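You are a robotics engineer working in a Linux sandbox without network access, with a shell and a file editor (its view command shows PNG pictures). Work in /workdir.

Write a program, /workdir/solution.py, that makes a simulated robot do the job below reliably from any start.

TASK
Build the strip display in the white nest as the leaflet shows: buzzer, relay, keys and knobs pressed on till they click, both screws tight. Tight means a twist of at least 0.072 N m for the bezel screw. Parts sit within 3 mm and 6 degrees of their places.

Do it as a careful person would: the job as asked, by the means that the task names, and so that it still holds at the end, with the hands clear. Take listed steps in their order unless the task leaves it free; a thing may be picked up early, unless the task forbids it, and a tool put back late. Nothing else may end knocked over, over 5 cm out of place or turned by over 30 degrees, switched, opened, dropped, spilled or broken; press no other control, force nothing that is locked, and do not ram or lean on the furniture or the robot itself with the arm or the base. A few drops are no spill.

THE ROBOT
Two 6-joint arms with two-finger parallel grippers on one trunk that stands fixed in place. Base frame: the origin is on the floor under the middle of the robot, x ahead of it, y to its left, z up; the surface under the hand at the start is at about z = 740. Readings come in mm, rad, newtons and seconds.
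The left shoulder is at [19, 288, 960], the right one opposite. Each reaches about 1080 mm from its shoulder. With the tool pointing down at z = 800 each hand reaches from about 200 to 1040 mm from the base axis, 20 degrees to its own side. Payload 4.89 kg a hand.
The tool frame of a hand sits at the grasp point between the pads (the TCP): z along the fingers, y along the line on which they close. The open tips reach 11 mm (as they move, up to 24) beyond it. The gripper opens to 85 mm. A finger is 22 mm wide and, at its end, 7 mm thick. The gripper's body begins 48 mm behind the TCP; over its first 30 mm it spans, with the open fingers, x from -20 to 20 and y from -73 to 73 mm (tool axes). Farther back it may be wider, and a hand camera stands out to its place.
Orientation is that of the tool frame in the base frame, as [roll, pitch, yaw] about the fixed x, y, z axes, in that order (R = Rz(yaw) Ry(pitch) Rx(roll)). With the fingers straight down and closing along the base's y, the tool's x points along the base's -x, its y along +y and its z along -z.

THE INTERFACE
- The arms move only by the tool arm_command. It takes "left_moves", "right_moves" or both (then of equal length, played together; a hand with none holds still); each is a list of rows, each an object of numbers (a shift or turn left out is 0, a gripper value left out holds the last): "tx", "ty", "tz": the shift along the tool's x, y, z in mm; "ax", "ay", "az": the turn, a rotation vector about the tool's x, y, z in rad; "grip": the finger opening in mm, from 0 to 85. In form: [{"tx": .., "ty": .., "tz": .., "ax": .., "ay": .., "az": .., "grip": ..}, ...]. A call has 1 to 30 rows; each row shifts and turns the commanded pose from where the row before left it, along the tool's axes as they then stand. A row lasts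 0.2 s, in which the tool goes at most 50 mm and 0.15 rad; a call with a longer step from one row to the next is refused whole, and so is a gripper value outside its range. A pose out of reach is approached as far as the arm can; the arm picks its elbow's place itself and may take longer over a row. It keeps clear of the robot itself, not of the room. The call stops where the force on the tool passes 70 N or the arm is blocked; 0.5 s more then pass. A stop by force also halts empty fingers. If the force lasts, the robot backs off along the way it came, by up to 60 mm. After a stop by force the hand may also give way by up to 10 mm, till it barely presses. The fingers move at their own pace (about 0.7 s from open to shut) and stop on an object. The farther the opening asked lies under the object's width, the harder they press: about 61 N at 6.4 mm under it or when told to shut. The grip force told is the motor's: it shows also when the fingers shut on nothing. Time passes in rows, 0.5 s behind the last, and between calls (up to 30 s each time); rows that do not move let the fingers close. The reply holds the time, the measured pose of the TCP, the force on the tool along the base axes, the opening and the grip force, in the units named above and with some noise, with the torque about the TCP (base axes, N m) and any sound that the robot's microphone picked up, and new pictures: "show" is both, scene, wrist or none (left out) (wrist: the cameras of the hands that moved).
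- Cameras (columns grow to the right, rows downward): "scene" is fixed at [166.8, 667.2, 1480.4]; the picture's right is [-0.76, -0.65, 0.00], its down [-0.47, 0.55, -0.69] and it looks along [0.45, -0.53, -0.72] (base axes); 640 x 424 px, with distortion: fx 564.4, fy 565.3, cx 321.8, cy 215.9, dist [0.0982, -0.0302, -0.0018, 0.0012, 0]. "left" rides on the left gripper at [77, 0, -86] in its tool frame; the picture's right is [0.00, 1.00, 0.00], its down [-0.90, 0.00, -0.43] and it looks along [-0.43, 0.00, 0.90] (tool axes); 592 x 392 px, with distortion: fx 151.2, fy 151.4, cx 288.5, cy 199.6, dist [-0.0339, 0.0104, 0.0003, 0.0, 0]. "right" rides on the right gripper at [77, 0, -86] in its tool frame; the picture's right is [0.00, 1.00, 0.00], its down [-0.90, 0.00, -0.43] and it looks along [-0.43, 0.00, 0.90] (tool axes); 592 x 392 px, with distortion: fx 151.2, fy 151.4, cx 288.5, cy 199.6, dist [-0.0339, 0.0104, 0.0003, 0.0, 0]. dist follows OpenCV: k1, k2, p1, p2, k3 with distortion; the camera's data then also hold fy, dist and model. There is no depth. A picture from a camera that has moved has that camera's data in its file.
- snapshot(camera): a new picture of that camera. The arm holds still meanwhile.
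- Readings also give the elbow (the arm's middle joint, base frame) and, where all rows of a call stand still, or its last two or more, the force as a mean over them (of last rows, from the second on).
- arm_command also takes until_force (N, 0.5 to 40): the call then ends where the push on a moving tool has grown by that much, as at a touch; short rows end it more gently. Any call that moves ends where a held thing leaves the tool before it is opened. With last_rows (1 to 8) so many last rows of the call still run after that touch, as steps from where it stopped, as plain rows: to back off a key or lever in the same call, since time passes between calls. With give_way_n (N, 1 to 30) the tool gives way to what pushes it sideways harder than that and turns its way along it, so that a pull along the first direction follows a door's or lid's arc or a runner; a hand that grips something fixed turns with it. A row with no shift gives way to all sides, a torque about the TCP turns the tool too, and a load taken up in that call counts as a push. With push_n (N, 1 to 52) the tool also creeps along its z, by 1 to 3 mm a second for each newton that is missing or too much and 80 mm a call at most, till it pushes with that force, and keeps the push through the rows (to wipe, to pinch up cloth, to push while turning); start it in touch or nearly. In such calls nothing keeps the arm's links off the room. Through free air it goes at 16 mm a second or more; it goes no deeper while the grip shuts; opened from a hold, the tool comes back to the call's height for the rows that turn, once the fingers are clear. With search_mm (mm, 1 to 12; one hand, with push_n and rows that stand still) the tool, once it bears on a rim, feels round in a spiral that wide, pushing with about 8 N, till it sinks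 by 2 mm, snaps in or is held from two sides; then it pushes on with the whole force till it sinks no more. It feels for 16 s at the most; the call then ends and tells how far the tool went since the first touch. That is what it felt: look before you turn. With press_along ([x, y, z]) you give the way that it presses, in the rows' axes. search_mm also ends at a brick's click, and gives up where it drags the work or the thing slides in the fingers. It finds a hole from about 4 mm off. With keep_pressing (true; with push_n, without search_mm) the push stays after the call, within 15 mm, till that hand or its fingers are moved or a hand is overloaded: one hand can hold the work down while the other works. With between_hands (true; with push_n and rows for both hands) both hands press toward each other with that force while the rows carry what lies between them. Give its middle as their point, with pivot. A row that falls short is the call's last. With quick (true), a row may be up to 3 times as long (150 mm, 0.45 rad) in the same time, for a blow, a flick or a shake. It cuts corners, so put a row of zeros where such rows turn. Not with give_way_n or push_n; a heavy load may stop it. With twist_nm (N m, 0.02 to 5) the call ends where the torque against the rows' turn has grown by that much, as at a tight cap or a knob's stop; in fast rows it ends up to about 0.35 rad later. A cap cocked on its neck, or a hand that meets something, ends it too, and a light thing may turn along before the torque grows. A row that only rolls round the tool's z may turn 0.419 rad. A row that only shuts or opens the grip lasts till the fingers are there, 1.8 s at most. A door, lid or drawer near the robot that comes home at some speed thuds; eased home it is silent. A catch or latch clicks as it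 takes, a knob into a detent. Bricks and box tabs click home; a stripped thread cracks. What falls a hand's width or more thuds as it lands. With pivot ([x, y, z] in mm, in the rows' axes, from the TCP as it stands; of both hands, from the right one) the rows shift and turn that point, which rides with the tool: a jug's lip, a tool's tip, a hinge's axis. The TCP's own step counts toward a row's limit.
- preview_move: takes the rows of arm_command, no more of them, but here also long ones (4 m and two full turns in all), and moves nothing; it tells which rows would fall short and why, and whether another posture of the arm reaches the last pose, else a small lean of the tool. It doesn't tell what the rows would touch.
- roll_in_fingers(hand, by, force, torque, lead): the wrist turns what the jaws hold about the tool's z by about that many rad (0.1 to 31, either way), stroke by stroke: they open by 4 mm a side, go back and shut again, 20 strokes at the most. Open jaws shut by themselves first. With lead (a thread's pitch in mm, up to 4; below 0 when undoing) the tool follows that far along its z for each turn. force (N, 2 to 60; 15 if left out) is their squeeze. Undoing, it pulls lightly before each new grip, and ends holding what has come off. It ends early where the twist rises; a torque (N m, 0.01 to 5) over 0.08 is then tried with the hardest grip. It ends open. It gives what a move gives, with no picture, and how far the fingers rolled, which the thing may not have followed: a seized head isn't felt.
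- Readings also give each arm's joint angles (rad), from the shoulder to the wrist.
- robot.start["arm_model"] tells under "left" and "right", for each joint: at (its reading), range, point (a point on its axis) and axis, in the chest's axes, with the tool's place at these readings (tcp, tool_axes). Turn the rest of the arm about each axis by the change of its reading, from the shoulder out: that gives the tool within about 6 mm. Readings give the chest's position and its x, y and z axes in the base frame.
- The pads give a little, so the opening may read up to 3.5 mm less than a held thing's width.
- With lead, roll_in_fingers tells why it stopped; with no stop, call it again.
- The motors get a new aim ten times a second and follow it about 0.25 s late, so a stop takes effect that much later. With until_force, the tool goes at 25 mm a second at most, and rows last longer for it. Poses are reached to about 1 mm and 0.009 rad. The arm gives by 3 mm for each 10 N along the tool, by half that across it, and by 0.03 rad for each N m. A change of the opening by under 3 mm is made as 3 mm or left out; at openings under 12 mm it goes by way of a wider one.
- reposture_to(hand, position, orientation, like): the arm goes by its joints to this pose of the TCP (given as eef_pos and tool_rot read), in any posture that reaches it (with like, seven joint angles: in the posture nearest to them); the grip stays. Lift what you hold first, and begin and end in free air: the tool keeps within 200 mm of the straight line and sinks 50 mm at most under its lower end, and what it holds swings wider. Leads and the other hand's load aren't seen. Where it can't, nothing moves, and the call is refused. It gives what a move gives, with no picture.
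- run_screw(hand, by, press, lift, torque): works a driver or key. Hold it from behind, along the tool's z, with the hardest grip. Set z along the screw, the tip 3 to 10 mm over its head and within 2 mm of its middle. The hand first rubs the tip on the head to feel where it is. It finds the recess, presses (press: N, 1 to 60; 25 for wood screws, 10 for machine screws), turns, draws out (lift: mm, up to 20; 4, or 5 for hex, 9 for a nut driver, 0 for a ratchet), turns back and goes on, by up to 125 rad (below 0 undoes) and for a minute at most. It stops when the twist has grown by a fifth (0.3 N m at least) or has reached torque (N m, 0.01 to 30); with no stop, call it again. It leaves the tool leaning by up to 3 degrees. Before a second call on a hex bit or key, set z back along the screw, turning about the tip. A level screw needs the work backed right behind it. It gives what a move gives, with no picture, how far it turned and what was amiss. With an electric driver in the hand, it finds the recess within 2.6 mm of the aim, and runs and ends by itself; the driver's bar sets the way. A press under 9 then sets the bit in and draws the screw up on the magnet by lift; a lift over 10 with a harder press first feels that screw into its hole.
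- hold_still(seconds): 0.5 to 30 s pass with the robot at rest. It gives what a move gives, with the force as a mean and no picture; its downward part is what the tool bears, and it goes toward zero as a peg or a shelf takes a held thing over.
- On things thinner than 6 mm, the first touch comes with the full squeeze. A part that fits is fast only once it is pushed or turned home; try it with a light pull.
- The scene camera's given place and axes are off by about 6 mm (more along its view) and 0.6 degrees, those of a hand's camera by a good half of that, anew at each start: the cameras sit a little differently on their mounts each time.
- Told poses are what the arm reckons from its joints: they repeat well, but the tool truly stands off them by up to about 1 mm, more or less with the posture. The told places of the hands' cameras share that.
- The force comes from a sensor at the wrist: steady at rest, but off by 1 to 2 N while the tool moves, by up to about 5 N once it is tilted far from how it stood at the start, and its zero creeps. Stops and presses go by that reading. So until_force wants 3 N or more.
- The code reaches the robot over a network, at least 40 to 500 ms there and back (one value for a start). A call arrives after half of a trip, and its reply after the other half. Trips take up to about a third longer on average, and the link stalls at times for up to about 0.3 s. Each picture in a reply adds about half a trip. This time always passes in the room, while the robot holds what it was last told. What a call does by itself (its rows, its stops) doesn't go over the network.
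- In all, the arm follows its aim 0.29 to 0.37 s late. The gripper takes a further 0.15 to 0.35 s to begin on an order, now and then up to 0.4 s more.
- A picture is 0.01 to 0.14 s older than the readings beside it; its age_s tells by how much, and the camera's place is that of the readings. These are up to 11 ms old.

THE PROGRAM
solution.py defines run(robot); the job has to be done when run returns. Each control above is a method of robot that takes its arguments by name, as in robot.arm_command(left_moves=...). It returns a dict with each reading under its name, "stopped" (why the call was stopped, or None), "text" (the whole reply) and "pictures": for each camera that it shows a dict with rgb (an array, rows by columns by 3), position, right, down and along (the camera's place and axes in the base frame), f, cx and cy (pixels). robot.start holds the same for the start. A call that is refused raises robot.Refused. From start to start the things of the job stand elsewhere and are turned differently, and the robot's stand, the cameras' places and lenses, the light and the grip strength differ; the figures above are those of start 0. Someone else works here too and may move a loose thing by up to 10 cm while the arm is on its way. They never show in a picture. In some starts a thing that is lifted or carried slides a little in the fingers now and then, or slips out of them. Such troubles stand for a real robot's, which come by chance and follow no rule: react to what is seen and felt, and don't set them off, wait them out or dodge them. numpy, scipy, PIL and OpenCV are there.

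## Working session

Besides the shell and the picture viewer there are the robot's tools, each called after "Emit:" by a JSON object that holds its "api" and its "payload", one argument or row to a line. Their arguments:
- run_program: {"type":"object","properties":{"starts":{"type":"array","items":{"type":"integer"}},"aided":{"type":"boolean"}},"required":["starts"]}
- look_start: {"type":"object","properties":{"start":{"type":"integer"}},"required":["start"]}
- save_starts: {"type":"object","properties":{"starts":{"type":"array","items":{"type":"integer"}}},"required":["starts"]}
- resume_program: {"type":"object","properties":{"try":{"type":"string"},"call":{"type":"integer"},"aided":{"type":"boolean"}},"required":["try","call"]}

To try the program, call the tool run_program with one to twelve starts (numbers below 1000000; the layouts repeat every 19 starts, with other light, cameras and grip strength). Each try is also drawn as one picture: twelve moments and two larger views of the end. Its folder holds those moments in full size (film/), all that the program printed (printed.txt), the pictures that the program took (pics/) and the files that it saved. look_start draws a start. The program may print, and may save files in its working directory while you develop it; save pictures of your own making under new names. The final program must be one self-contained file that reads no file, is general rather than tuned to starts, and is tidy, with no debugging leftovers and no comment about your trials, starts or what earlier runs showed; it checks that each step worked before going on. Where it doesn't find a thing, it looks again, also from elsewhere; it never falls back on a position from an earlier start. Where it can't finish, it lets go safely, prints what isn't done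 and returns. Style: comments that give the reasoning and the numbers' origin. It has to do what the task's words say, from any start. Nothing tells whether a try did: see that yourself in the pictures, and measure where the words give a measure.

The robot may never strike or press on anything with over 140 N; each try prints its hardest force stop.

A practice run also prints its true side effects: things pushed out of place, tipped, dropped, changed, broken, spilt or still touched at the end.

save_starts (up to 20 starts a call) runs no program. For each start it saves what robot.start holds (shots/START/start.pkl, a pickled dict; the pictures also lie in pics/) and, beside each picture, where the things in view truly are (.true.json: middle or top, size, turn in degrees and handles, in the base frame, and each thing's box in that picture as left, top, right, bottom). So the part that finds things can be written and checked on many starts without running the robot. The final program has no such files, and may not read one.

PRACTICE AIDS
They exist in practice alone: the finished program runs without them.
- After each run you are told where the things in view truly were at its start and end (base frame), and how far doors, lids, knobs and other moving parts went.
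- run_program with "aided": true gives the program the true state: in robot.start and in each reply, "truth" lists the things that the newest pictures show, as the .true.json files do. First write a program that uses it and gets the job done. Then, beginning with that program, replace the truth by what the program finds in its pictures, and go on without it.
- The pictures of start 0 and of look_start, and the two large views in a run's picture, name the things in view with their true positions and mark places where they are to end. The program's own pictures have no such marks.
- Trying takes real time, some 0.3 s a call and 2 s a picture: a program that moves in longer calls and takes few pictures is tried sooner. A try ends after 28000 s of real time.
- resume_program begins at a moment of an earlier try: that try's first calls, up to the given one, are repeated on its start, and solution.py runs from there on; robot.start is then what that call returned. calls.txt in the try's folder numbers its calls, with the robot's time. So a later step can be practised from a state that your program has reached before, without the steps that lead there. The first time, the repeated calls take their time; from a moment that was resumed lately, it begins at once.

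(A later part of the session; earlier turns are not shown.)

```bash
cd /workdir; cat dev/s5_room.py; sed -n 1,200p dev/s6_hands.py
```

```text
# ----------------------------------------------------------------------------------------------
# The room: what stands where, and ways through it
# ----------------------------------------------------------------------------------------------

ROOMY = 30.0        # a clearance counts up to this


class Room:
    def __init__(self, arms):
        self.arms, self.outline = arms, None
        self.large, self.small, self.built = [], [], []     # built: the nest and what is in it

    @property
    def things(self):
        return self.large + self.small + self.built + [arm.load for arm in self.arms if arm.load]

    def get(self, kind):
        return next((thing for thing in self.built + self.large if thing.kind == kind), None)

    def forget(self, thing):
        for group in (self.large, self.small, self.built):
            if thing in group:
                group.remove(thing)

    def add(self, thing):
        """Notes a thing as resting on the table."""
        (self.small if thing.radius < 20 else self.large).append(thing)
        if thing.kind == "block" and not any(other.kind == "driver" for other in self.things):
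            self.large.append(Thing("driver", thing.pose @ at(-DRIVER_X, 0, DRIVER_TIP)))

    def find_large(self, kind, views, **area):
        """Notes a large thing anew from these pictures; gives it, or None where they don't show it."""
        for old in [thing for thing in self.large if thing.kind == kind or (kind, thing.kind) == ("block", "driver")]:
            self.forget(old)
        thing = find_large(kind, views, self.things, self.outline, **area)
        if thing:
            self.add(thing)
        return thing

    def see(self, view):
        """Brings the small things that the picture shows up to date. Gives the places of strange patches."""
        solid = [thing for thing in self.things if thing not in self.small]
        spots = [spot for spot in find_spots(view, solid, self.outline)
                 if view.slant(np.r_[spot.place, TABLE]) < 1.1 and size(spot.place) < 900]
        for thing in list(self.small):
            rim = np.r_[thing.middle[:2], TABLE] + [(9, 0, 0), (-9, 0, 0), (0, 9, 0), (0, -9, 0)]
            # A screw's shank is under two pixels wide from farther than 300 mm.
            plain = (size(thing.middle - view.eye) < (300 if thing.kind == "screw" else 600) and view.slant(rim).max() < 1
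                     and view.shows(rim, [other for other in self.things if other is not thing]).all())
            if plain and not any(size(spot.place - thing.middle[:2]) < 14 for spot in spots):
                self.small.remove(thing)
        fresh = []
        for spot in sorted(spots, key=lambda spot: -spot.length * spot.width):
            if spot.kind is None or any(size(spot.place - other.middle[:2]) < other.radius + 2 for other in fresh):
                continue
            distance = size(np.r_[spot.place, TABLE] - view.eye) * (3 if spot.cut > 0.1 else 1)
            old = [other for other in self.small if size(spot.place - other.middle[:2]) < 14 and other not in fresh]
            if any(distance > 1.4 * other.seen_from for other in old):
                fresh += old        # a better picture has placed it
                continue
            poses = postures(spot.kind, spot.place, spot.yaw)
            standing = spot.kind in SWITCHES and spot.length < 18
            fresh.append(Thing(spot.kind, poses[-1 if standing else 0], distance))
            self.small = [other for other in self.small if other not in old] + fresh[-1:]
        log("   see", [(s.kind, *s.place.round().tolist(), round(s.length), round(s.width)) for s in spots if s.kind or s.strange])
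        return [spot.place for spot in spots if spot.strange]

    def clearance(self, arm, poses, gap, skip=(), travel=False):
        """For each tool pose, how far hand and arm stay from everything; -1 where the pose is out of reach.

        In travel the load counts too, and the finger tips have to keep off the table like all the rest."""
        poses, balls = np.array(poses), hand_balls(round(gap))
        easy, links, _ = arm.posture(poses)
        least = np.where(easy, ROOMY, -1.0)
        poses, links = poses[easy], links[easy]
        if travel and arm.load:
            points = apply(arm.hold, box_points(*arm.load.shape.bounds, 10))
            balls = np.vstack([balls, np.c_[points, np.zeros(len(points))]])
        centres = np.concatenate([balls[:, :3] @ poses[:, :3, :3].transpose(0, 2, 1) + poses[:, None, :3, 3], links], 1)
        radii = np.r_[balls[:, 3], np.full(links.shape[1], LINK_RADIUS)]
        tips = np.r_[balls[:, 2] > -5, np.zeros(links.shape[1], bool)] & (not travel)
        room = np.where(tips, ROOMY, centres[..., 2] - radii - TABLE - (8 if travel else 0))
        # A wall rises behind the table, and the robot's own plate ends at x = 197, z = 800.
        room = np.minimum(room, self.outline[:, 2][self.outline[:, 0].argmax()] - centres[..., 0] - radii)
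        room = np.minimum(room, np.maximum(centres[..., 0] - 200, centres[..., 2] - 805) - radii)
        for thing in self.large + self.small + self.built:
            if thing in skip:
                continue
            corners = apply(thing.pose, box_points(*thing.shape.bounds, 1000))
            rows = np.flatnonzero(box_distance(poses[:, :3, 3], corners.min(0), corners.max(0))
                                  < (900 if corners[:, 2].max() > TABLE + 60 else 330))
            i, j = np.nonzero(centres[rows, :, 2] - radii < corners[:, 2].max() + ROOMY)
            i = rows[i]
            close = box_distance(centres[i, j], corners.min(0), corners.max(0)) - radii[j] < ROOMY
            i, j = i[close], j[close]
            room[i, j] = np.minimum(room[i, j], thing.distance(centres[i, j]) - radii[j])
        least[easy] = np.minimum(room.min(1, initial=ROOMY), ROOMY)
        return least

    def route(self, arm, goal, gap, skip=()):
        """The tool poses of a way to the goal, in three legs: up, across as low as is clear, down. Or None."""
        start, gaps = arm.aim, {round(gap), round(arm.gap)}
        for floor in (45, 60, 75, 90, 110, 135, 170, 210, 250, 290, 330):
            first, last = (raised(pose, max(0, TABLE + floor - pose[2, 3])) for pose in (start, goal))
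            for extra in (0, 2 * PI, -2 * PI):
                across = np.array([first] + poses_between(first, last, 15, 0.047, extra))
                if (abs(np.diff(arm.posture(across)[2])).max() > 1      # the last joint would pass its stop
                        or any(self.clearance(arm, across, g, skip, True).min() < 12 for g in gaps)):
                    continue
                # The arm follows a third of a second late: a row of rest at a corner keeps it from cutting that.
                up = poses_between(start, first, 30) + [first] if first[2, 3] > start[2, 3] + 1 else []
                down = [last] + poses_between(last, goal, 30) if last[2, 3] > goal[2, 3] else []
                if not down or self.clearance(arm, down, gap, skip).min() > 0:
                    return up, poses_between(first, last, extra_roll=extra), down
        return None

    def free_spots(self, near, reach):
        """Places on the table with that much room round them, those nearest to a point first."""
        points = grid((600, 0), (400, 480), 20, TABLE + 1).reshape(-1, 3)
        room = inward(self.outline, points)
        for thing in self.large + self.small + self.built:
            # The hand is wider than its fingers, so tall things take more room.
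            room = np.minimum(room, thing.distance(points) - (60 if thing.middle[2] > TABLE + 40 else 0))
        points, room = points[room > reach], room[room > reach]
        return points[np.argsort(size(points[:, :2] - near[:2]) - 3 * np.minimum(room, reach + 30))][:, :2]


# ----------------------------------------------------------------------------------------------
# Grips
# ----------------------------------------------------------------------------------------------

# A part that stands on its foot: its width between the pads, how high the finger tips stay above its foot, and
# where along its x it may be gripped. The board is gripped by its metal can.
STANDING = {
    "housing": (50.5, 5, (0, -30, 30)), "board": (16.2, 3.5, (2.9,)), "screen": (43, 2, (0, -25, 25)),
    "bezel": (58, 10, (0, -50, 50)), "driver": (42, 173, (0,)), "buzzer": (14, 2, (0, -5, 5)),
    "relay": (13, 2, (0, -4, 4)), "spacer": (12, 4, (0, -5, 5, -7, 7)), "knob": (22.6, 3, (0, -5, 5)),
    **{key: (11, 13, (0, -4, 4)) for key in SWITCHES},
}

# A lying part is set upright by a quarter turn of the hand, from this lean one way to the rest of it the other
# way, where the camera still clears the table.
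TILT = math.radians(55)


@dataclass
class Grip:
    hold: np.ndarray        # the tool's pose in the part's axes
    width: float
    gap: float              # the opening before and after
    cost: float = 0.0


def pinch(width, low, lean=0.0, shift=0.0):
    """The tool's pose over a spot, closing along y and leaning toward x, with the middle of its tips shifted along
    x and their lowest corner that high. The pads are 21.4 mm wide."""
    return at(shift, 0, low + 10.7 * abs(math.sin(lean))) @ pitched(lean) @ DOWN @ at(z=-tip_length(width) - 0.2)


def turns_of(kind):
    """The turns about its z that leave a standing part the same."""
    steps = {"housing": 1, "board": 1, "bezel": 1, "screen": 2, "relay": 2, "driver": 2}.get(kind, 24)
    return [at(yaw=2 * PI * k / steps) for k in range(steps)]


def plain_grips(thing, awkward=False):
    """Grips from above on a thing as it rests, the better ones first.

    The awkward ones lean or take a small part endwise; they serve only to move it to a better place."""
    extent = thing.shape.bounds[1] - thing.shape.bounds[0]
    if thing.upright:
        (width, low, shifts), rest, length = STANDING[thing.kind], np.eye(4), extent[0]
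    else:
        width, low, shifts, rest, length = extent[1], 1.2, (0, -6, 6), LYING[thing.kind], extent[2]
    ways = [(at(shift), 0, width, 0.7 * (shift != shifts[0])) for shift in shifts]
    if awkward:
        ways += [(at(shifts[0]), lean, width, 4 * abs(lean)) for lean in (-0.4, 0.4, 0.8)]
        if thing.radius < 20 and length != extent[1]:
            endwise = at(apply(rest, np.mean(thing.shape.bounds, 0))[0], yaw=PI / 2)
            ways += [(endwise, lean, length, 2 + 4 * abs(lean)) for lean in (0, -0.4, 0.4, 0.8)]
    yaws = (0,) if thing.upright and len(turns_of(thing.kind)) > 1 else (0, PI)
    # Leaning tips reach deepest at one corner, so that corner is brought to 3 mm from the part's middle.
    grips = [Grip(inv(rest) @ place @ at(yaw=yaw) @ pinch(span, low, lean, np.sign(lean) * (3 - 10.7 * math.cos(lean))),
                  span, span + spare, cost + 2 * (spare < 10))
             for place, lean, span, cost in ways for yaw in yaws for spare in (10, 5)]
    return sorted(grips, key=lambda grip: grip.cost)


def tilted_grip(kind):
    """The grip on a lying part that leaves its foot free to be put on something. A screw is held by its head."""
    width, length = 2 * SHAPES[kind].bounds[1][1], SHAPES[kind].bounds[1][2]
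    shift = -7.1 if kind == "screw" else 0.3 * length - 8.3
    return Grip(inv(LYING[kind]) @ pinch(width, 1, TILT, shift), width, width + 11)


@dataclass
class Plan:
    arm: Arm
    grip: Grip
    start: np.ndarray       # the part's pose, turned so that the grip applies
    goal: np.ndarray
    cost: float


# ----------------------------------------------------------------------------------------------
# Looking, picking up and setting down
# ----------------------------------------------------------------------------------------------

class Hands:
    """The two arms at work in the room. One works at a time, while the other waits at its home."""

    def __init__(self, robot):
        self.robot = robot
        self.arms = [Arm(robot, "left"), Arm(robot, "right")]
        self.room = Room(self.arms)

    def by_preference(self):
        return sorted(self.arms, key=lambda arm: (arm.mishaps, arm is not self.arm))

    def go(self, arm, goal, gap=None, look=False, skip=()):
        """Takes the tool to the goal by a clear way, and the fingers to that opening on the way."""
        if arm is not self.arm:
            self.go(self.arm, self.arm.home)
            self.arm = arm
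        legs = self.room.route(arm, goal, arm.gap if gap is None else gap, skip)
        if legs is None:
            # Round the robot's own trunk or a tall thing, the way leads over the middle of the arm's side.
            via = at(560, 210 * arm.sign, 1045) @ DOWN
            if size((arm.aim - via)[:3, 3]) < 5:
                raise Trouble("no clear way")
            first = self.room.route(arm, via, arm.gap, skip)
            if first is None:
                raise Trouble("no clear way")
            arm.follow(sum(first, []))
            return self.go(arm, goal, gap, look, skip)
        up, across, down = legs
        if gap is None or abs(gap - arm.gap) < 2:
            gap = None
        else:
            across += across[-1:] * (6 - len(across))       # the fingers take up to 1.4 s
        return arm.follow(up + across + down, gap, len(up), look)

    def look_at(self, point, height=140.0, arms=None, yaws=None, back=(17, 70), leans=(0,)):
        """A picture of a point, from a camera that stands at least that high over the table, and so far back."""
        for arm in arms or self.by_preference():
            gap, now = arm.gap if arm.load else 85, arm.posture(arm.aim[None])[2]
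            turns = heading(-arm.aim[:3, 0]) + np.arange(0, 2 * PI, PI / 6) if yaws is None else yaws
            for lift in (0, 25, 55, 100, 160, 230):
                for far, lean in ((far, lean) for far in back for lean in leans):
                    eyes = [at(*point[:2], TABLE + height + lift, yaw) @ at(-far * (1 + lift / height)) for yaw in turns]
                    tools = np.array([eye @ pitched(lean) @ DOWN @ at(*-arm.mount[:3, 3]) for eye in eyes])
                    room = self.room.clearance(arm, tools, gap, travel=True)
                    covers = [thing for thing in self.room.large if thing.distance(point[None])[0] > 0]
                    for k in np.argsort(abs(arm.posture(tools)[2] - now)):
                        if room[k] > 10 and in_sight(point[None], eyes[k][:3, 3], covers)[0]:
                            self.go(arm, tools[k], gap, look=True)
                            return arm.view
        raise Trouble("a place can't be looked at")

    def notice(self, view):
        """Takes in what a picture shows. A large patch that nothing explains means that a large thing has moved."""
        places = self.room.see(view)
        for thing in [thing for thing in self.room.large if thing.kind in LARGE]:
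            if any(thing.distance(np.r_[place, TABLE][None])[0] < 110 for place in places):
                if place_again(thing, view, self.room.things, self.room.outline)[1] < 0.45:
                    self.search(thing.kind, thing.middle)

    def nearest(self, kind, point):
        things = [thing for thing in self.room.small + self.room.large if thing.kind == kind]
        return min(things, key=lambda thing: size(thing.middle - point), default=None)

    def search(self, kind, last):
        """Looks over the table, from where a thing of that kind was last outward, until one shows."""
        places = grid((560, 0), (200, 460), 200, TABLE).reshape(-1, 3) + (0, 60, 0)
        places = [np.r_[last[:2], TABLE]] + sorted((place for place in places if inward(self.room.outline, place) > -20),
                                                   key=lambda place: size(place - last))
        for height in (380,) if kind in LARGE else (240, 180):
            views = []
            for place in places:
                try:
                    views.append(self.look_at(place, height, back=(50, 120)))
                except Trouble:
                    continue
                if kind in LARGE:
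                    thing = self.room.find_large(kind, views, middle=place, half=240)
                else:
                    self.notice(views[-1])
                    thing = self.nearest(kind, last)
                if thing:
                    return thing
        return None

    def find(self, kind, near, arms=None):
        """A thing of that kind on the table, placed by a picture from close above it."""
        for _ in range(10):
            thing = self.nearest(kind, near) or self.search(kind, near)
            if thing is None:
                break
            near = thing.middle
            view = self.look_at(near, max(140, 2 * (near[2] - TABLE) + 125), arms)
            if kind in LARGE:
                pose, quality = place_again(thing, view, self.room.things, self.room.outline)
                log("  find", kind, (pose - thing.pose)[:2, 3], round(quality, 2))
                if quality < 0.8:
                    self.search(kind, near)
                    continue
                thing.pose = pose
                self.notice(view)
                return thing
            self.notice(view)
            thing = self.nearest(kind, near)
            if thing and size(thing.middle - near) < 45 and self.place_small(thing, view):
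                return thing
        raise Stuck(f"no {kind} is found on the table")

    def place_small(self, thing, view):
        """Finds how a small part rests. What fits in no way is noted as a mere lump."""
        best, best_quality = None, 0.0
        covers = [other for other in self.room.things if other is not thing]
        poses = postures(thing.kind, thing.middle, heading(thing.pose[:3, 0 if thing.upright else 2]))
        # A patch that was partly hidden is off by some mm.
        for pose in (shifted(pose, (x, y, 0)) for pose in poses for x, y in ((0, 0), (4, 0), (-4, 0), (0, 4), (0, -4))):
            pose, quality = place_again(Thing(thing.kind, pose), view, covers, self.room.outline)
            if quality > best_quality + 0.05:
                best, best_quality = pose, quality
            if best_quality > 0.8:
```

```bash
cd /workdir; sed -n 200,400p dev/s6_hands.py
```

```text
            if best_quality > 0.8:
                break
        log("  find", thing.kind, None if best is None else (best[:3, 3], best[:3, 2]), round(best_quality, 2))
        if best_quality > 0.4:
            thing.pose = best
            return True
        self.room.forget(thing)
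        self.room.add(Thing("lump", at(*thing.middle[:2], TABLE), 2 * thing.seen_from))
        return False

    def costs(self, arm, grip, poses, thing):
        """What speaks against that grip on a part at each of these poses: the less room, the more."""
        tools = np.array(poses) @ grip.hold
        above = np.array([raised(tool, 45) for tool in tools])
        room = np.min([self.room.clearance(arm, tool, gap, [thing])
                       for tool, gap in ((tools, grip.gap), (tools, grip.width), (above, grip.gap))], 0)
        return np.where(room > 0.8, 10 / np.clip(room, 0.8, 10), np.inf), arm.posture(tools)[2]

    def choose(self, thing, grips, goals, then=None):
        """The best way to take a thing to one of the goals, where the grip `then` has to suit it too. Or None."""
        starts = [thing.pose @ turn for turn in (turns_of(thing.kind) if thing.upright else [np.eye(4)])]
        best = None
        for arm in self.by_preference():
            now = arm.posture(arm.aim[None])[2]
            later = self.costs(arm, then, goals, thing)[0] - 1 if then else np.zeros(len(goals))
            for grip in grips:
                fixed = grip.cost + 1.5 * (arm is not self.arm) + 3 * arm.mishaps
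                if best and fixed + 2 >= best.cost - 0.5:
                    break
                first, first_roll = self.costs(arm, grip, starts, thing)
                if np.isinf(first).all():
                    continue
                last, last_roll = self.costs(arm, grip, goals, thing)
                # Earlier goals are liked a little better, and so are short turns of the wrist.
                cost = (fixed + (first + 0.12 * abs(first_roll - now))[:, None] + last + later
                        + np.linspace(0, 0.2, len(goals)) + 0.12 * abs(first_roll[:, None] - last_roll))
                i, j = np.unravel_index(cost.argmin(), cost.shape)
                if cost[i, j] < (best.cost if best else np.inf):
                    best = Plan(arm, grip, starts[i], goals[j], cost[i, j])
        log("  plan", thing.kind, best and (best.arm.side, round(best.grip.cost, 1), round(best.cost, 1)))
        return best

    def take(self, thing, plan):
        """Picks a thing up as planned, after a second look from just above it: it may have been moved."""
        arm, grip = plan.arm, plan.grip
        thing.pose = plan.start
        tool = thing.pose @ grip.hold
        self.go(arm, raised(tool, 60 if thing.kind == "driver" else 20), grip.gap, look=True, skip=[thing])
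        pose, quality = place_again(thing, arm.view, self.room.things, self.room.outline)
        if thing.kind == "screw":
            pose = thing.pose if size((pose - thing.pose)[:3, 3]) < 5 else pose     # the view from above is the truer
        moved = size((pose @ grip.hold - tool)[:3, 3] if thing.radius > 20 else (pose - thing.pose)[:3, 3])
        log("  take", thing.kind, (pose - thing.pose)[:2, 3], round(quality, 2))
        if moved > 3 or quality < 0.3:
            raise Trouble(f"the {thing.kind} isn't where it was")
        if thing.upright and len(turns_of(thing.kind)) > 4:
            pose[:3, :3] = thing.pose[:3, :3]       # a round part tells no turn
        thing.pose, tool = pose, pose @ grip.hold
        arm.move(raised(tool, 18), 8)
        tilted = tool[2, 2] > -0.7
        touched = arm.move(raised(tool, 3 * tilted), 2.5, until_force=6)
        if tilted and not touched:
            # A leaning hand's height is known to a millimetre only, and that would become the part's error
            # sideways: the table itself is the measure.
            touched = arm.feel_down(6.5, 5)
            log("  table", arm.pose[2, 3] - tool[2, 3] + 1, touched, arm.force)
            if abs(arm.pose[2, 3] - tool[2, 3] + 1) < 2:
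                thing.pose, touched = raised(thing.pose, arm.pose[2, 3] - tool[2, 3] + 1), False
                arm.move(thing.pose @ grip.hold)
        if touched and arm.pose[2, 3] > tool[2, 3] + 1.5:
            raise Trouble(f"the fingers met something beside the {thing.kind}")
        # 6.4 mm under the width gives the full grip; the housing's thin walls get two thirds of it.
        arm.rest(grip=grip.width - (5.5 if thing.kind == "housing" else 7))
        log("  gap", arm.gap, grip.width, arm.force)
        if not -3.5 < arm.gap - grip.width < 2.5:
            arm.rest(grip=grip.gap)
            raise Trouble(f"the fingers didn't shut on the {thing.kind}")
        hold = inv(arm.pose) @ thing.pose
        hold[1, 3] -= apply(hold, grip.hold[:3, 3])[1]      # the pads draw the part to their middle
        self.room.forget(thing)
        arm.load, arm.hold, thing.pose = thing, hold, arm.pose @ hold
        arm.rise(80 if thing.kind == "driver" else 16, 8)

    def release(self, arm, gap):
        """Opens the fingers. Gives what they held."""
        thing, arm.load = arm.load, None
        arm.rest(grip=gap)
        return thing

    def set_down(self, arm, goal, gap):
        """Sets the load down on the table at that pose."""
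        self.go(arm, raised(goal @ inv(arm.hold), 14))
        arm.feel_down(18)
        log("  down", arm.load.kind, arm.load.pose[:3, 3] - goal[:3, 3], arm.force)
        if arm.load.pose[2, 3] > goal[2, 3] + 8:        # up to that, the load has merely slid down in the fingers
            self.room.add(Thing("lump", at(*goal[:2, 3], TABLE), np.inf))
            raise Trouble("something lies in the way")
        thing = self.release(arm, gap)
        thing.pose, thing.seen_from = goal, np.inf
        self.room.add(thing)
        return thing

    def table_goals(self, thing, upright):
        """Poses at free places on the table for a thing, standing or lying."""
        near = (thing.middle + self.room.get("nest").middle) / 2
        spots = self.room.free_spots(near, 25 + 0.3 * thing.radius)
        spots = np.vstack([spots[:4], spots[4:100:12]])
        goals = [at(*spot, TABLE, yaw) @ (np.eye(4) if upright else LYING[thing.kind])
                 for spot in spots for yaw in np.arange(0, 2 * PI, PI / 4)]
        foot = box_points(*thing.shape.bounds, 12)
        others = [other for other in self.room.things if other is not thing]
        return [goal for goal in goals if thing.radius < 20 or (
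            inward(self.room.outline, apply(goal, foot)).min() > 5
            and all(other.distance(apply(goal, foot)).min() > 10 for other in others))]

    def move_aside(self, thing):
        """Takes a thing that can't be gripped as it should to a place where it can."""
        goals = self.table_goals(thing, thing.upright)
        then = plain_grips(thing)[0] if thing.upright else tilted_grip(thing.kind)
        plan = self.choose(thing, plain_grips(thing, True), goals, then) if goals else None
        if plan is None:
            raise Stuck(f"the {thing.kind} can't be gripped where it is")
        self.take(thing, plan)
        return self.set_down(plan.arm, plan.goal, plan.grip.gap)

    def bore_shade(self, thing):
        """How much darker than its rim the middle of a lying part's foot is: a bore shows dark. None if not seen."""
        radius, yaw = thing.shape.bounds[1][1], heading(thing.pose[:3, 2])
        try:
            view = self.look_at(apply(thing.pose, (0, 0, -3)), 72, yaws=[yaw], back=(58,), leans=(-0.5, 0))
        except Trouble:
            return None
        thing.pose = place_again(thing, view, self.room.things, self.room.outline)[0]
        ring = np.array([(math.cos(a), math.sin(a), 0) for a in np.arange(0, 2 * PI, PI / 6)])
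        middle, rim = (view.tint_at(apply(thing.pose, ring * r))[:, 0].mean() for r in (0.8, 0.72 * radius))
        log("  bore", round(rim - middle, 2), view.eye[2] - TABLE)
        return rim - middle

    def stand_up(self, thing):
        """Sets a lying part on its foot, or first moves it to where that can be done. Gives the part."""
        if thing.kind != "spacer":      # a spacer is the same at both ends
            flip = inv(LYING[thing.kind]) @ at(yaw=PI) @ LYING[thing.kind]
            shades = []
            for _ in range(2):
                thing.pose = thing.pose @ flip
                shades.append(self.bore_shade(thing))
            if shades == [None, None]:
                return self.move_aside(thing)
            other, this = (0.25 if shade is None else shade for shade in shades)
            if other > this:
                thing.pose = thing.pose @ flip
        plan = self.choose(thing, [tilted_grip(thing.kind)], self.table_goals(thing, True))
        if plan is None or inward(self.room.outline, thing.middle) < 20:
            return self.move_aside(thing)
        self.take(thing, plan)
        return self.set_down(plan.arm, plan.goal, plan.grip.gap)

    def fetch(self, kind, goals):
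        """Picks up a part of that kind so that it can go to one of the goals. Gives the plan."""
        near, arms = goals[0][:3, 3], None
        for _ in range(8):
            thing = self.find(kind, near, arms)
            near, arms = thing.middle, None
            if not thing.upright and kind != "screw":
                near = self.stand_up(thing).middle
                continue
            plan = self.choose(thing, plain_grips(thing) if thing.upright else [tilted_grip(kind)], goals)
            if plan is None or (kind == "screw" and inward(self.room.outline, thing.middle) < 20):
                near = self.move_aside(thing).middle
            elif plan.arm is not self.arm:
                arms = [plan.arm, self.arm]       # each arm places a thing best by its own camera
            else:
                self.take(thing, plan)
                return plan
        raise Trouble(f"the {kind} didn't come to lie as it should")
```

```bash
cd /workdir; cat dev/s7_job.py
```

```text
# ----------------------------------------------------------------------------------------------
# The job
# ----------------------------------------------------------------------------------------------

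@dataclass
class Seat:
    kind: str
    base: str               # what it is placed by
    pose: np.ndarray        # in the base's axes
    entry: float            # off its line, it first meets something this far above its seat
    snaps: bool = False
    part: Thing = None      # once it is put on
    clicked: bool = False

    @property
    def name(self):
        return f"the {self.kind} at {self.pose[0, 3]:.0f}, {self.pose[1, 3]:.0f} mm from the strip's middle"


# The leaflet's steps. The white key comes last of the keys, or the fingers would find no room for the others.
# A screw is let go with its tip 3 mm into its boss, and slides on down to the thread.
BEFORE_DRIVING = [
    Seat("housing", "nest", at(z=NEST_TOP), 5), Seat("board", "housing", at(z=8.7), 19.5),
    Seat("buzzer", "board", at(BUZZER_PEG, 0, 2), 5.5, True), Seat("relay", "board", at(RELAY_PEG, 0, 2), 5, True),
    *(Seat(key, "board", at(x, y, 4.3), 6.5, True) for key, (x, y) in SWITCHES.items()),
    *(Seat("spacer", "housing", at(x, y, 10.7), 17.5) for x, y in PINS),
    Seat("screen", "housing", at(SCREEN_X, 0, 22), 6), Seat("bezel", "housing", at(z=8.2), 35),
    *(Seat("screw", "bezel", at(x, 0, 18.8), 6) for x in (-SCREW_X, SCREW_X)),
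]
AFTER_DRIVING = [Seat("knob", "bezel", at(x, 0, 25.4), 9.6, True) for x in (-SHAFT_X, SHAFT_X)]


class Job(Hands):
    def survey(self):
        """Finds the table and the things on it, and calibrates both hands."""
        views = []
        for arm in self.arms:       # the tallest thing, the leaflet, ends 265 mm above the table
            arm.move(at(*arm.aim[:2, 3], max(arm.aim[2, 3], 1045)) @ DOWN, grip=85)
            arm.move(arm.home)
        for arm in self.arms:
            for x, y in ((700, 400), (700, 130), (430, 130), (430, 420)):
                arm.move(at(x, arm.sign * y, 1045) @ DOWN, look=True)
                views.append(arm.view)
            arm.move(arm.home)
        self.map_room(views)
        for arm in self.arms[::-1]:
            self.calibrate(arm, first=arm is self.arms[1])
        nest = self.room.built[0]
        self.map_room(views, nest)

    def map_room(self, views, nest=None):
        room = self.room
        room.outline, room.large, room.small, room.built = find_table(views), [], [], [nest] if nest else []
        for kind in LARGE:
            if not room.get(kind):
                room.find_large(kind, views)
        for kind in LARGE:
            if not room.get(kind) and not self.search(kind, np.array([560, 0, TABLE])) and kind in ("nest", "block"):
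                raise Stuck(f"the {kind} isn't found")
        if not nest:
            room.built = [room.get("nest")]
            room.large.remove(room.built[0])
        for view in views:
            room.see(view)
        log("room", [(t.kind, *t.middle[:2].round().tolist()) for t in room.things])

    def calibrate(self, arm, first):
        """Finds how the camera sits on the hand, from five pictures of the empty nest and a touch on it.

        The first arm places the nest; what the other sees differently becomes that arm's offset."""
        nest = self.room.built[0]
        yaw = heading(nest.pose[:3, 0])
        views = []
        for along, turn, height in ((-80, 1, 150), (80, 1, 150), (40, 0, 150), (0, 1, 215), (-40, 2, 150)):
            yaws = yaw + turn * PI / 2 + np.array([0, -0.3, 0.3])
            for share in (1, 0):
                try:
                    views.append(self.look_at(apply(nest.pose, (share * along, 0, 14)), height, [arm], yaws))
                    break
                except Trouble:
                    continue
        self.go(arm, nest.pose @ at(z=NEST_TOP + 8 + tip_length(0), yaw=PI / 2) @ DOWN, gap=0)
        if not arm.feel_down(14, 5) or len(views) < 3:
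            raise Stuck("the nest can't be felt and seen")
        low = arm.pose[2, 3] - tip_length(0) - NEST_TOP - TABLE

        def scene(values):
            mount, pose = TOLD_MOUNT @ frame(values[:3], values[3:6]), shifted(nest.pose, (*values[6:8], low))
            return [(view, nest.shape, inv(view.tool @ mount) @ pose @ at(yaw=values[8]), [(view.hand, inv(mount))])
                    for view in views]

        found = fit(scene, [4, 4, 4, 0.01, 0.01, 0.01, 10, 10, 0.05], (10, 7, 4, 2.5, 1.5, 1.5))
        log("calibration", arm.side, found.values[:3], 1000 * found.values[3:6], found.values[6:], low, found.share, len(views))
        if found.share < 0.6:
            raise Stuck("the nest's edges don't fit its pictures")
        arm.mount = TOLD_MOUNT @ frame(found.values[:3], found.values[3:6])
        if first:
            nest.pose = shifted(nest.pose, (*found.values[6:8], 0)) @ at(yaw=found.values[8])
        arm.offset = np.r_[(0, 0) if first else found.values[6:8], low]
        arm.aim = shifted(arm.aim, -arm.offset)
        arm.rise(30)

    def sight_work(self, view):
        """Places the work anew by a picture: it has some play in the nest. Gives whether enough of it shows."""
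        work = self.room.built[1:] or self.room.built
        motion, found = align([thing for thing in work if thing.kind in LARGE], [view], self.room.things,
                              on_plane(1.5, 0.01))
        log("  work", apply(motion, work[0].middle) - work[0].middle, round(found.share, 2), found.count)
        if found.share < 0.4 or found.count < 60:
            return False
        motion[2, 3] = 0
        for thing in work:
            thing.pose = motion @ thing.pose
        return True

    def sight_load(self, arm):
        """Places a large load anew in the fingers. The pads fix it sideways; it may slide down and swing."""
        best, best_share = None, 0.65
        for slide in (0, 4, 8, 12):
            thing = Thing(arm.load.kind, raised(arm.load.pose, -slide))
            motion, found = align([thing], [arm.view], [], (1.5, 0.5, 2, 0.005, 0.03, 0.02), (3, 2.5, 1.5, 1.5), arm.pose)
            log("  load", thing.kind, slide, found.values[:3], 1000 * found.values[3:], round(found.share, 2), found.count)
            if found.share > best_share:
                best, best_share = motion @ thing.pose, found.share
            if best_share > 0.88:
                break
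        if best is None:
            raise Trouble(f"the {arm.load.kind} has slid in the fingers")
        arm.load.pose, arm.hold = best, inv(arm.pose) @ best

    def lower_into(self, arm, seat, local):
        """Brings the load down onto its seat, at that pose in the base's axes. Feels for it where it sticks.

        Gives whether it has snapped on."""
        base, large = self.room.get(seat.base), arm.load.radius > 20

        def over(height):
            return raised(base.pose @ local @ inv(arm.hold), seat.entry + height)

        def stands_high():
            return arm.load.pose[2, 3] - (base.pose @ local)[2, 3] > (3 if seat.snaps else 2)

        if large:
            # A large part hides the work, so that is looked at from beside it.
            side = base.pose[:3, 1] * np.sign((arm.load.middle - base.middle) @ base.pose[:3, 1])
            for shift in (80 * side, -80 * side):
                if self.room.route(arm, shifted(over(13), shift), arm.gap):
                    self.go(arm, shifted(over(13), shift), look=True)
                    self.sight_work(arm.view)
                    self.sight_load(arm)
                    break
        for _ in range(2):
            self.go(arm, over(13), look=True)
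            if large:
                self.sight_load(arm)
            if not self.sight_work(arm.view) and not large:
                raise Trouble("the work doesn't show as it should")
            arm.move(over(7), 4)
            arm.feel_down(seat.entry + 8.5, 8 if large else 6)
            log("  at", (inv(base.pose @ local) @ arm.load.pose)[:3, 3], arm.force)
            snapped = False
            if stands_high() and large:
                arm.push(10)
                log("  at", (inv(base.pose @ local) @ arm.load.pose)[:3, 3], arm.force)
            if stands_high():
                snapped = arm.push(10, search_mm=3)
                log("  searched", (inv(base.pose @ local) @ arm.load.pose)[:3, 3])
            if snapped or not stands_high():
                # Pushed harder than it is gripped, a part slides in the fingers.
                return snapped or (seat.snaps and arm.push(0.75 * arm.reply[arm.side + "_gripper_force"]))
            arm.rise(over(13)[2, 3] - arm.aim[2, 3], 8)
        raise Trouble(f"the {seat.kind} doesn't go onto its seat")

    def press_home(self, arm, thing):
        """Presses on a part's top with the shut finger tips, which can't slip as a grip does."""
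        top = thing.shape.bounds[1][2]
        grip = Grip(pinch(0, top + 1), 0, 0)
        poses = [thing.pose @ turn for turn in turns_of("knob")]
        cost, roll = self.costs(arm, grip, poses, thing)
        tool = poses[np.argmin(np.minimum(cost, 20) + 0.12 * abs(roll - arm.posture(arm.aim[None])[2]))] @ grip.hold
        self.go(arm, raised(tool, 8), gap=0)
        arm.feel_down(11)
        snapped = arm.push(30) or arm.push(50, 8)
        high = arm.pose[2, 3] - tool[2, 3] + 1
        log("  pressed", snapped, high, arm.force)
        arm.rise(16, 6)
        return snapped or high < -0.1

    def inspect(self, arm, thing):
        """Checks by a picture that a part sits where it was put."""
        view = self.look_at(thing.middle, thing.middle[2] - TABLE + 135, [arm])
        if thing.radius < 20:
            self.sight_work(view)
        motion, found = align([thing], [view], self.room.things, (1.5, 1.5, 0.5, 0.01, 0.01, 0.02))
        moved = apply(motion, thing.middle) - thing.middle
        log("  inspect", thing.kind, moved, 1000 * found.values[3:], round(found.share, 2), found.count)
        if thing.radius > 20:
            if found.share < 0.45 or size(moved) > 3:
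                raise Trouble(f"the {thing.kind} doesn't sit as it should")
            thing.pose = shifted(thing.pose, (*moved[:2], 0)) @ at(yaw=found.values[5])
        self.notice(view)

    def put_on(self, seat):
        base = self.room.get(seat.base)
        plan = self.fetch(seat.kind, [base.pose @ seat.pose @ turn for turn in turns_of(seat.kind)])
        arm, local = plan.arm, inv(base.pose) @ plan.goal
        seat.clicked = self.lower_into(arm, seat, local)
        seat.part = self.release(arm, plan.grip.gap)
        seat.part.pose = base.pose @ local @ at(z=-5 * (seat.kind == "screw"))
        self.room.built.append(seat.part)

    def install(self, seat):
        """Puts a part on and checks it. Called again after a trouble, it goes on from where it was."""
        if seat.part is None:
            self.put_on(seat)
        if seat.snaps and not seat.clicked:
            seat.clicked = self.press_home(self.arm, seat.part)
        self.inspect(self.arm, seat.part)
        if seat.snaps and not seat.clicked:
            raise Stuck(f"the {seat.kind} doesn't click")

    def take_driver(self, holes):
        """Picks up the electric driver with a hand that can take it to these holes."""
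        driver = self.room.get("driver")
        view = self.look_at(driver.middle + (0, 0, 110), 340, self.arms[::-1], back=(60,))
        driver.pose, quality = place_again(driver, view, self.room.things, self.room.outline)
        log("  driver", driver.pose[:3, 3], quality)
        if quality < 0.6:
            self.search("block", driver.middle)
            raise Trouble("the driver isn't where it was")
        grips = [Grip(plain_grips(driver)[0].hold, 42, 62)]
        plans = [self.choose(driver, grips, [hole @ turn for turn in turns_of("knob")]) for hole in holes]
        if not all(plans) or len({plan.arm for plan in plans}) > 1:
            raise Stuck("no hand can take the driver to the screws")
        self.take(driver, plans[0])

    def aim_driver(self, arm, place, height):
        """Takes the driver, upright, to that height over a place, and places it anew in the fingers."""
        grip, poses = Grip(inv(arm.hold), 42, 42), [at(*place) @ turn for turn in turns_of("knob")]
        cost, roll = self.costs(arm, grip, [raised(pose, height) for pose in poses], arm.load)
        pose = poses[np.argmin(np.minimum(cost, 20) + abs(roll - arm.posture(arm.aim[None])[2]) + abs(roll) / 2)]
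        self.go(arm, raised(pose, height) @ inv(arm.hold), look=True)
        self.sight_load(arm)
        return pose

    def drive(self, arm, screw):
        """Drives a screw in till the driver's clutch clicks. Gives the twist."""
        pose = self.aim_driver(arm, apply(screw.pose, (0, 0, 20)), 16)
        self.sight_work(arm.view)
        pose[:3, 3] = apply(screw.pose, (0, 0, 20))
        arm.move(raised(pose, 6) @ inv(arm.hold), 4)
        arm.rest(3)
        force, moment = arm.force[2], arm.moment[2]
        log("  aimed", arm.load.pose[:3, 3] - pose[:3, 3], arm.hold[:3, 3])
        arm.take(self.robot.run_screw(hand=arm.side, by=60, press=10, lift=4, torque=0.09))
        arm.resume()
        twist = arm.moment[2] - moment
        log("  screw", arm.reply["stopped"], arm.reply.get("heard"), twist, arm.force[2] - force, arm.load.pose[:3, 3] - pose[:3, 3], arm.reply["clock"])
        for _ in range(3):
            arm.rest(3)
            log("   rest", arm.moment[2] - moment, arm.force[2] - force, arm.load.pose[2, 3] - pose[2, 3])
            if abs(arm.moment[2] - moment) < 0.03:
                break
            arm.move(arm.aim @ at(yaw=-0.009))
        for _ in range(5):
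            arm.rise(2)
            arm.rest(3)
            log("   lift", arm.moment[2] - moment, arm.force[2] - force, arm.load.pose[2, 3] - pose[2, 3])
        arm.rise(15, 5, look=True)
        return twist

    def put_driver_back(self, arm):
        """Stands the driver in its hole in the block again, turned as it was."""
        block = self.room.get("block")

        def over(height):
            poses = [block.pose @ at(-DRIVER_X, 0, height) @ turn @ inv(arm.hold) for turn in turns_of("driver")]
            return poses[self.driver_turn]

        self.go(arm, over(84), look=True)
        self.sight_load(arm)
        block.pose, quality = place_again(block, arm.view, self.room.things, self.room.outline)
        log("  block", block.pose[:3, 3], quality)
        arm.move(over(76), 4)
        if arm.feel_down(12):
            log("  on block", (inv(block.pose) @ arm.load.pose)[:3, 3])
            arm.push(6, search_mm=4)
        arm.move(over(DRIVER_TIP + 6), 4, until_force=8)
        arm.feel_down(10)
        log("  driver back", (inv(block.pose) @ arm.load.pose)[:3, 3], arm.force)
        if arm.load.pose[2, 3] > TABLE + DRIVER_TIP + 12:
            arm.rise(over(84)[2, 3] - arm.aim[2, 3], 8)
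            raise Trouble("the driver doesn't go into its hole")
        self.room.add(self.release(arm, 62))

    def tighten(self):
        screws = [thing for thing in self.room.built if thing.kind == "screw"]
        self.take_driver([raised(screw.pose, 28) for screw in screws])
        arm = self.arm
        self.driver_turn = int(arm.load.pose[:3, 0] @ self.room.get("block").pose[:3, 0] < 0)
        for screw in screws:
            self.drive(arm, screw)
            screw.pose = raised(screw.pose, -5)
        self.put_driver_back(arm)

    def let_go(self):
        """Empties the working hand: what it still holds goes down on a free place."""
        arm = self.arm
        if arm.load and arm.reply[arm.side + "_gripper_force"] < 3:
            lost, arm.load = arm.load, None
            arm.rise(40)
            self.search(lost.kind, lost.middle)
        arm.rise(20, 10)
        if arm.load and arm.load.kind == "driver":
            self.put_driver_back(arm)
        elif arm.load:
            thing = arm.load
            grip = Grip(inv(arm.hold), arm.gap, arm.gap + 10)
            goals = self.table_goals(thing, thing.upright and thing.kind != "screw")
            self.set_down(arm, goals[np.argmin(self.costs(arm, grip, goals, thing)[0])], grip.gap)

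    def attempt(self, step, *arguments):
        for arm in self.arms:
            arm.mishaps = 0
        for _ in range(8):
            try:
                if self.arm.load:
                    self.let_go()
                return step(*arguments)
            except Trouble as trouble:
                print(f"Again, since {trouble}.")
        raise Stuck("it went wrong eight times")


def run(robot):
    job = Job(robot)
    steps = ([("the survey", job.survey)] + [(seat.name, job.install, seat) for seat in BEFORE_DRIVING]
             + [("tightening the screws", job.tighten)] + [(seat.name, job.install, seat) for seat in AFTER_DRIVING])
    try:
        while steps:
            log("STEP", steps[0][0], job.arm.reply["clock"])
            job.attempt(*steps[0][1:])
            steps.pop(0)
        print("The strip display is built.")
    except (Stuck, robot.Refused) as why:
        print(f"Stopped, since {why}. Not done: {steps[0][0]}, and the {len(steps) - 1} steps after it.")
    try:
        job.attempt(lambda: job.go(job.arm, job.arm.home, gap=85))
    except (Stuck, robot.Refused) as why:
        print(f"The hand isn't clear, since {why}.")
```

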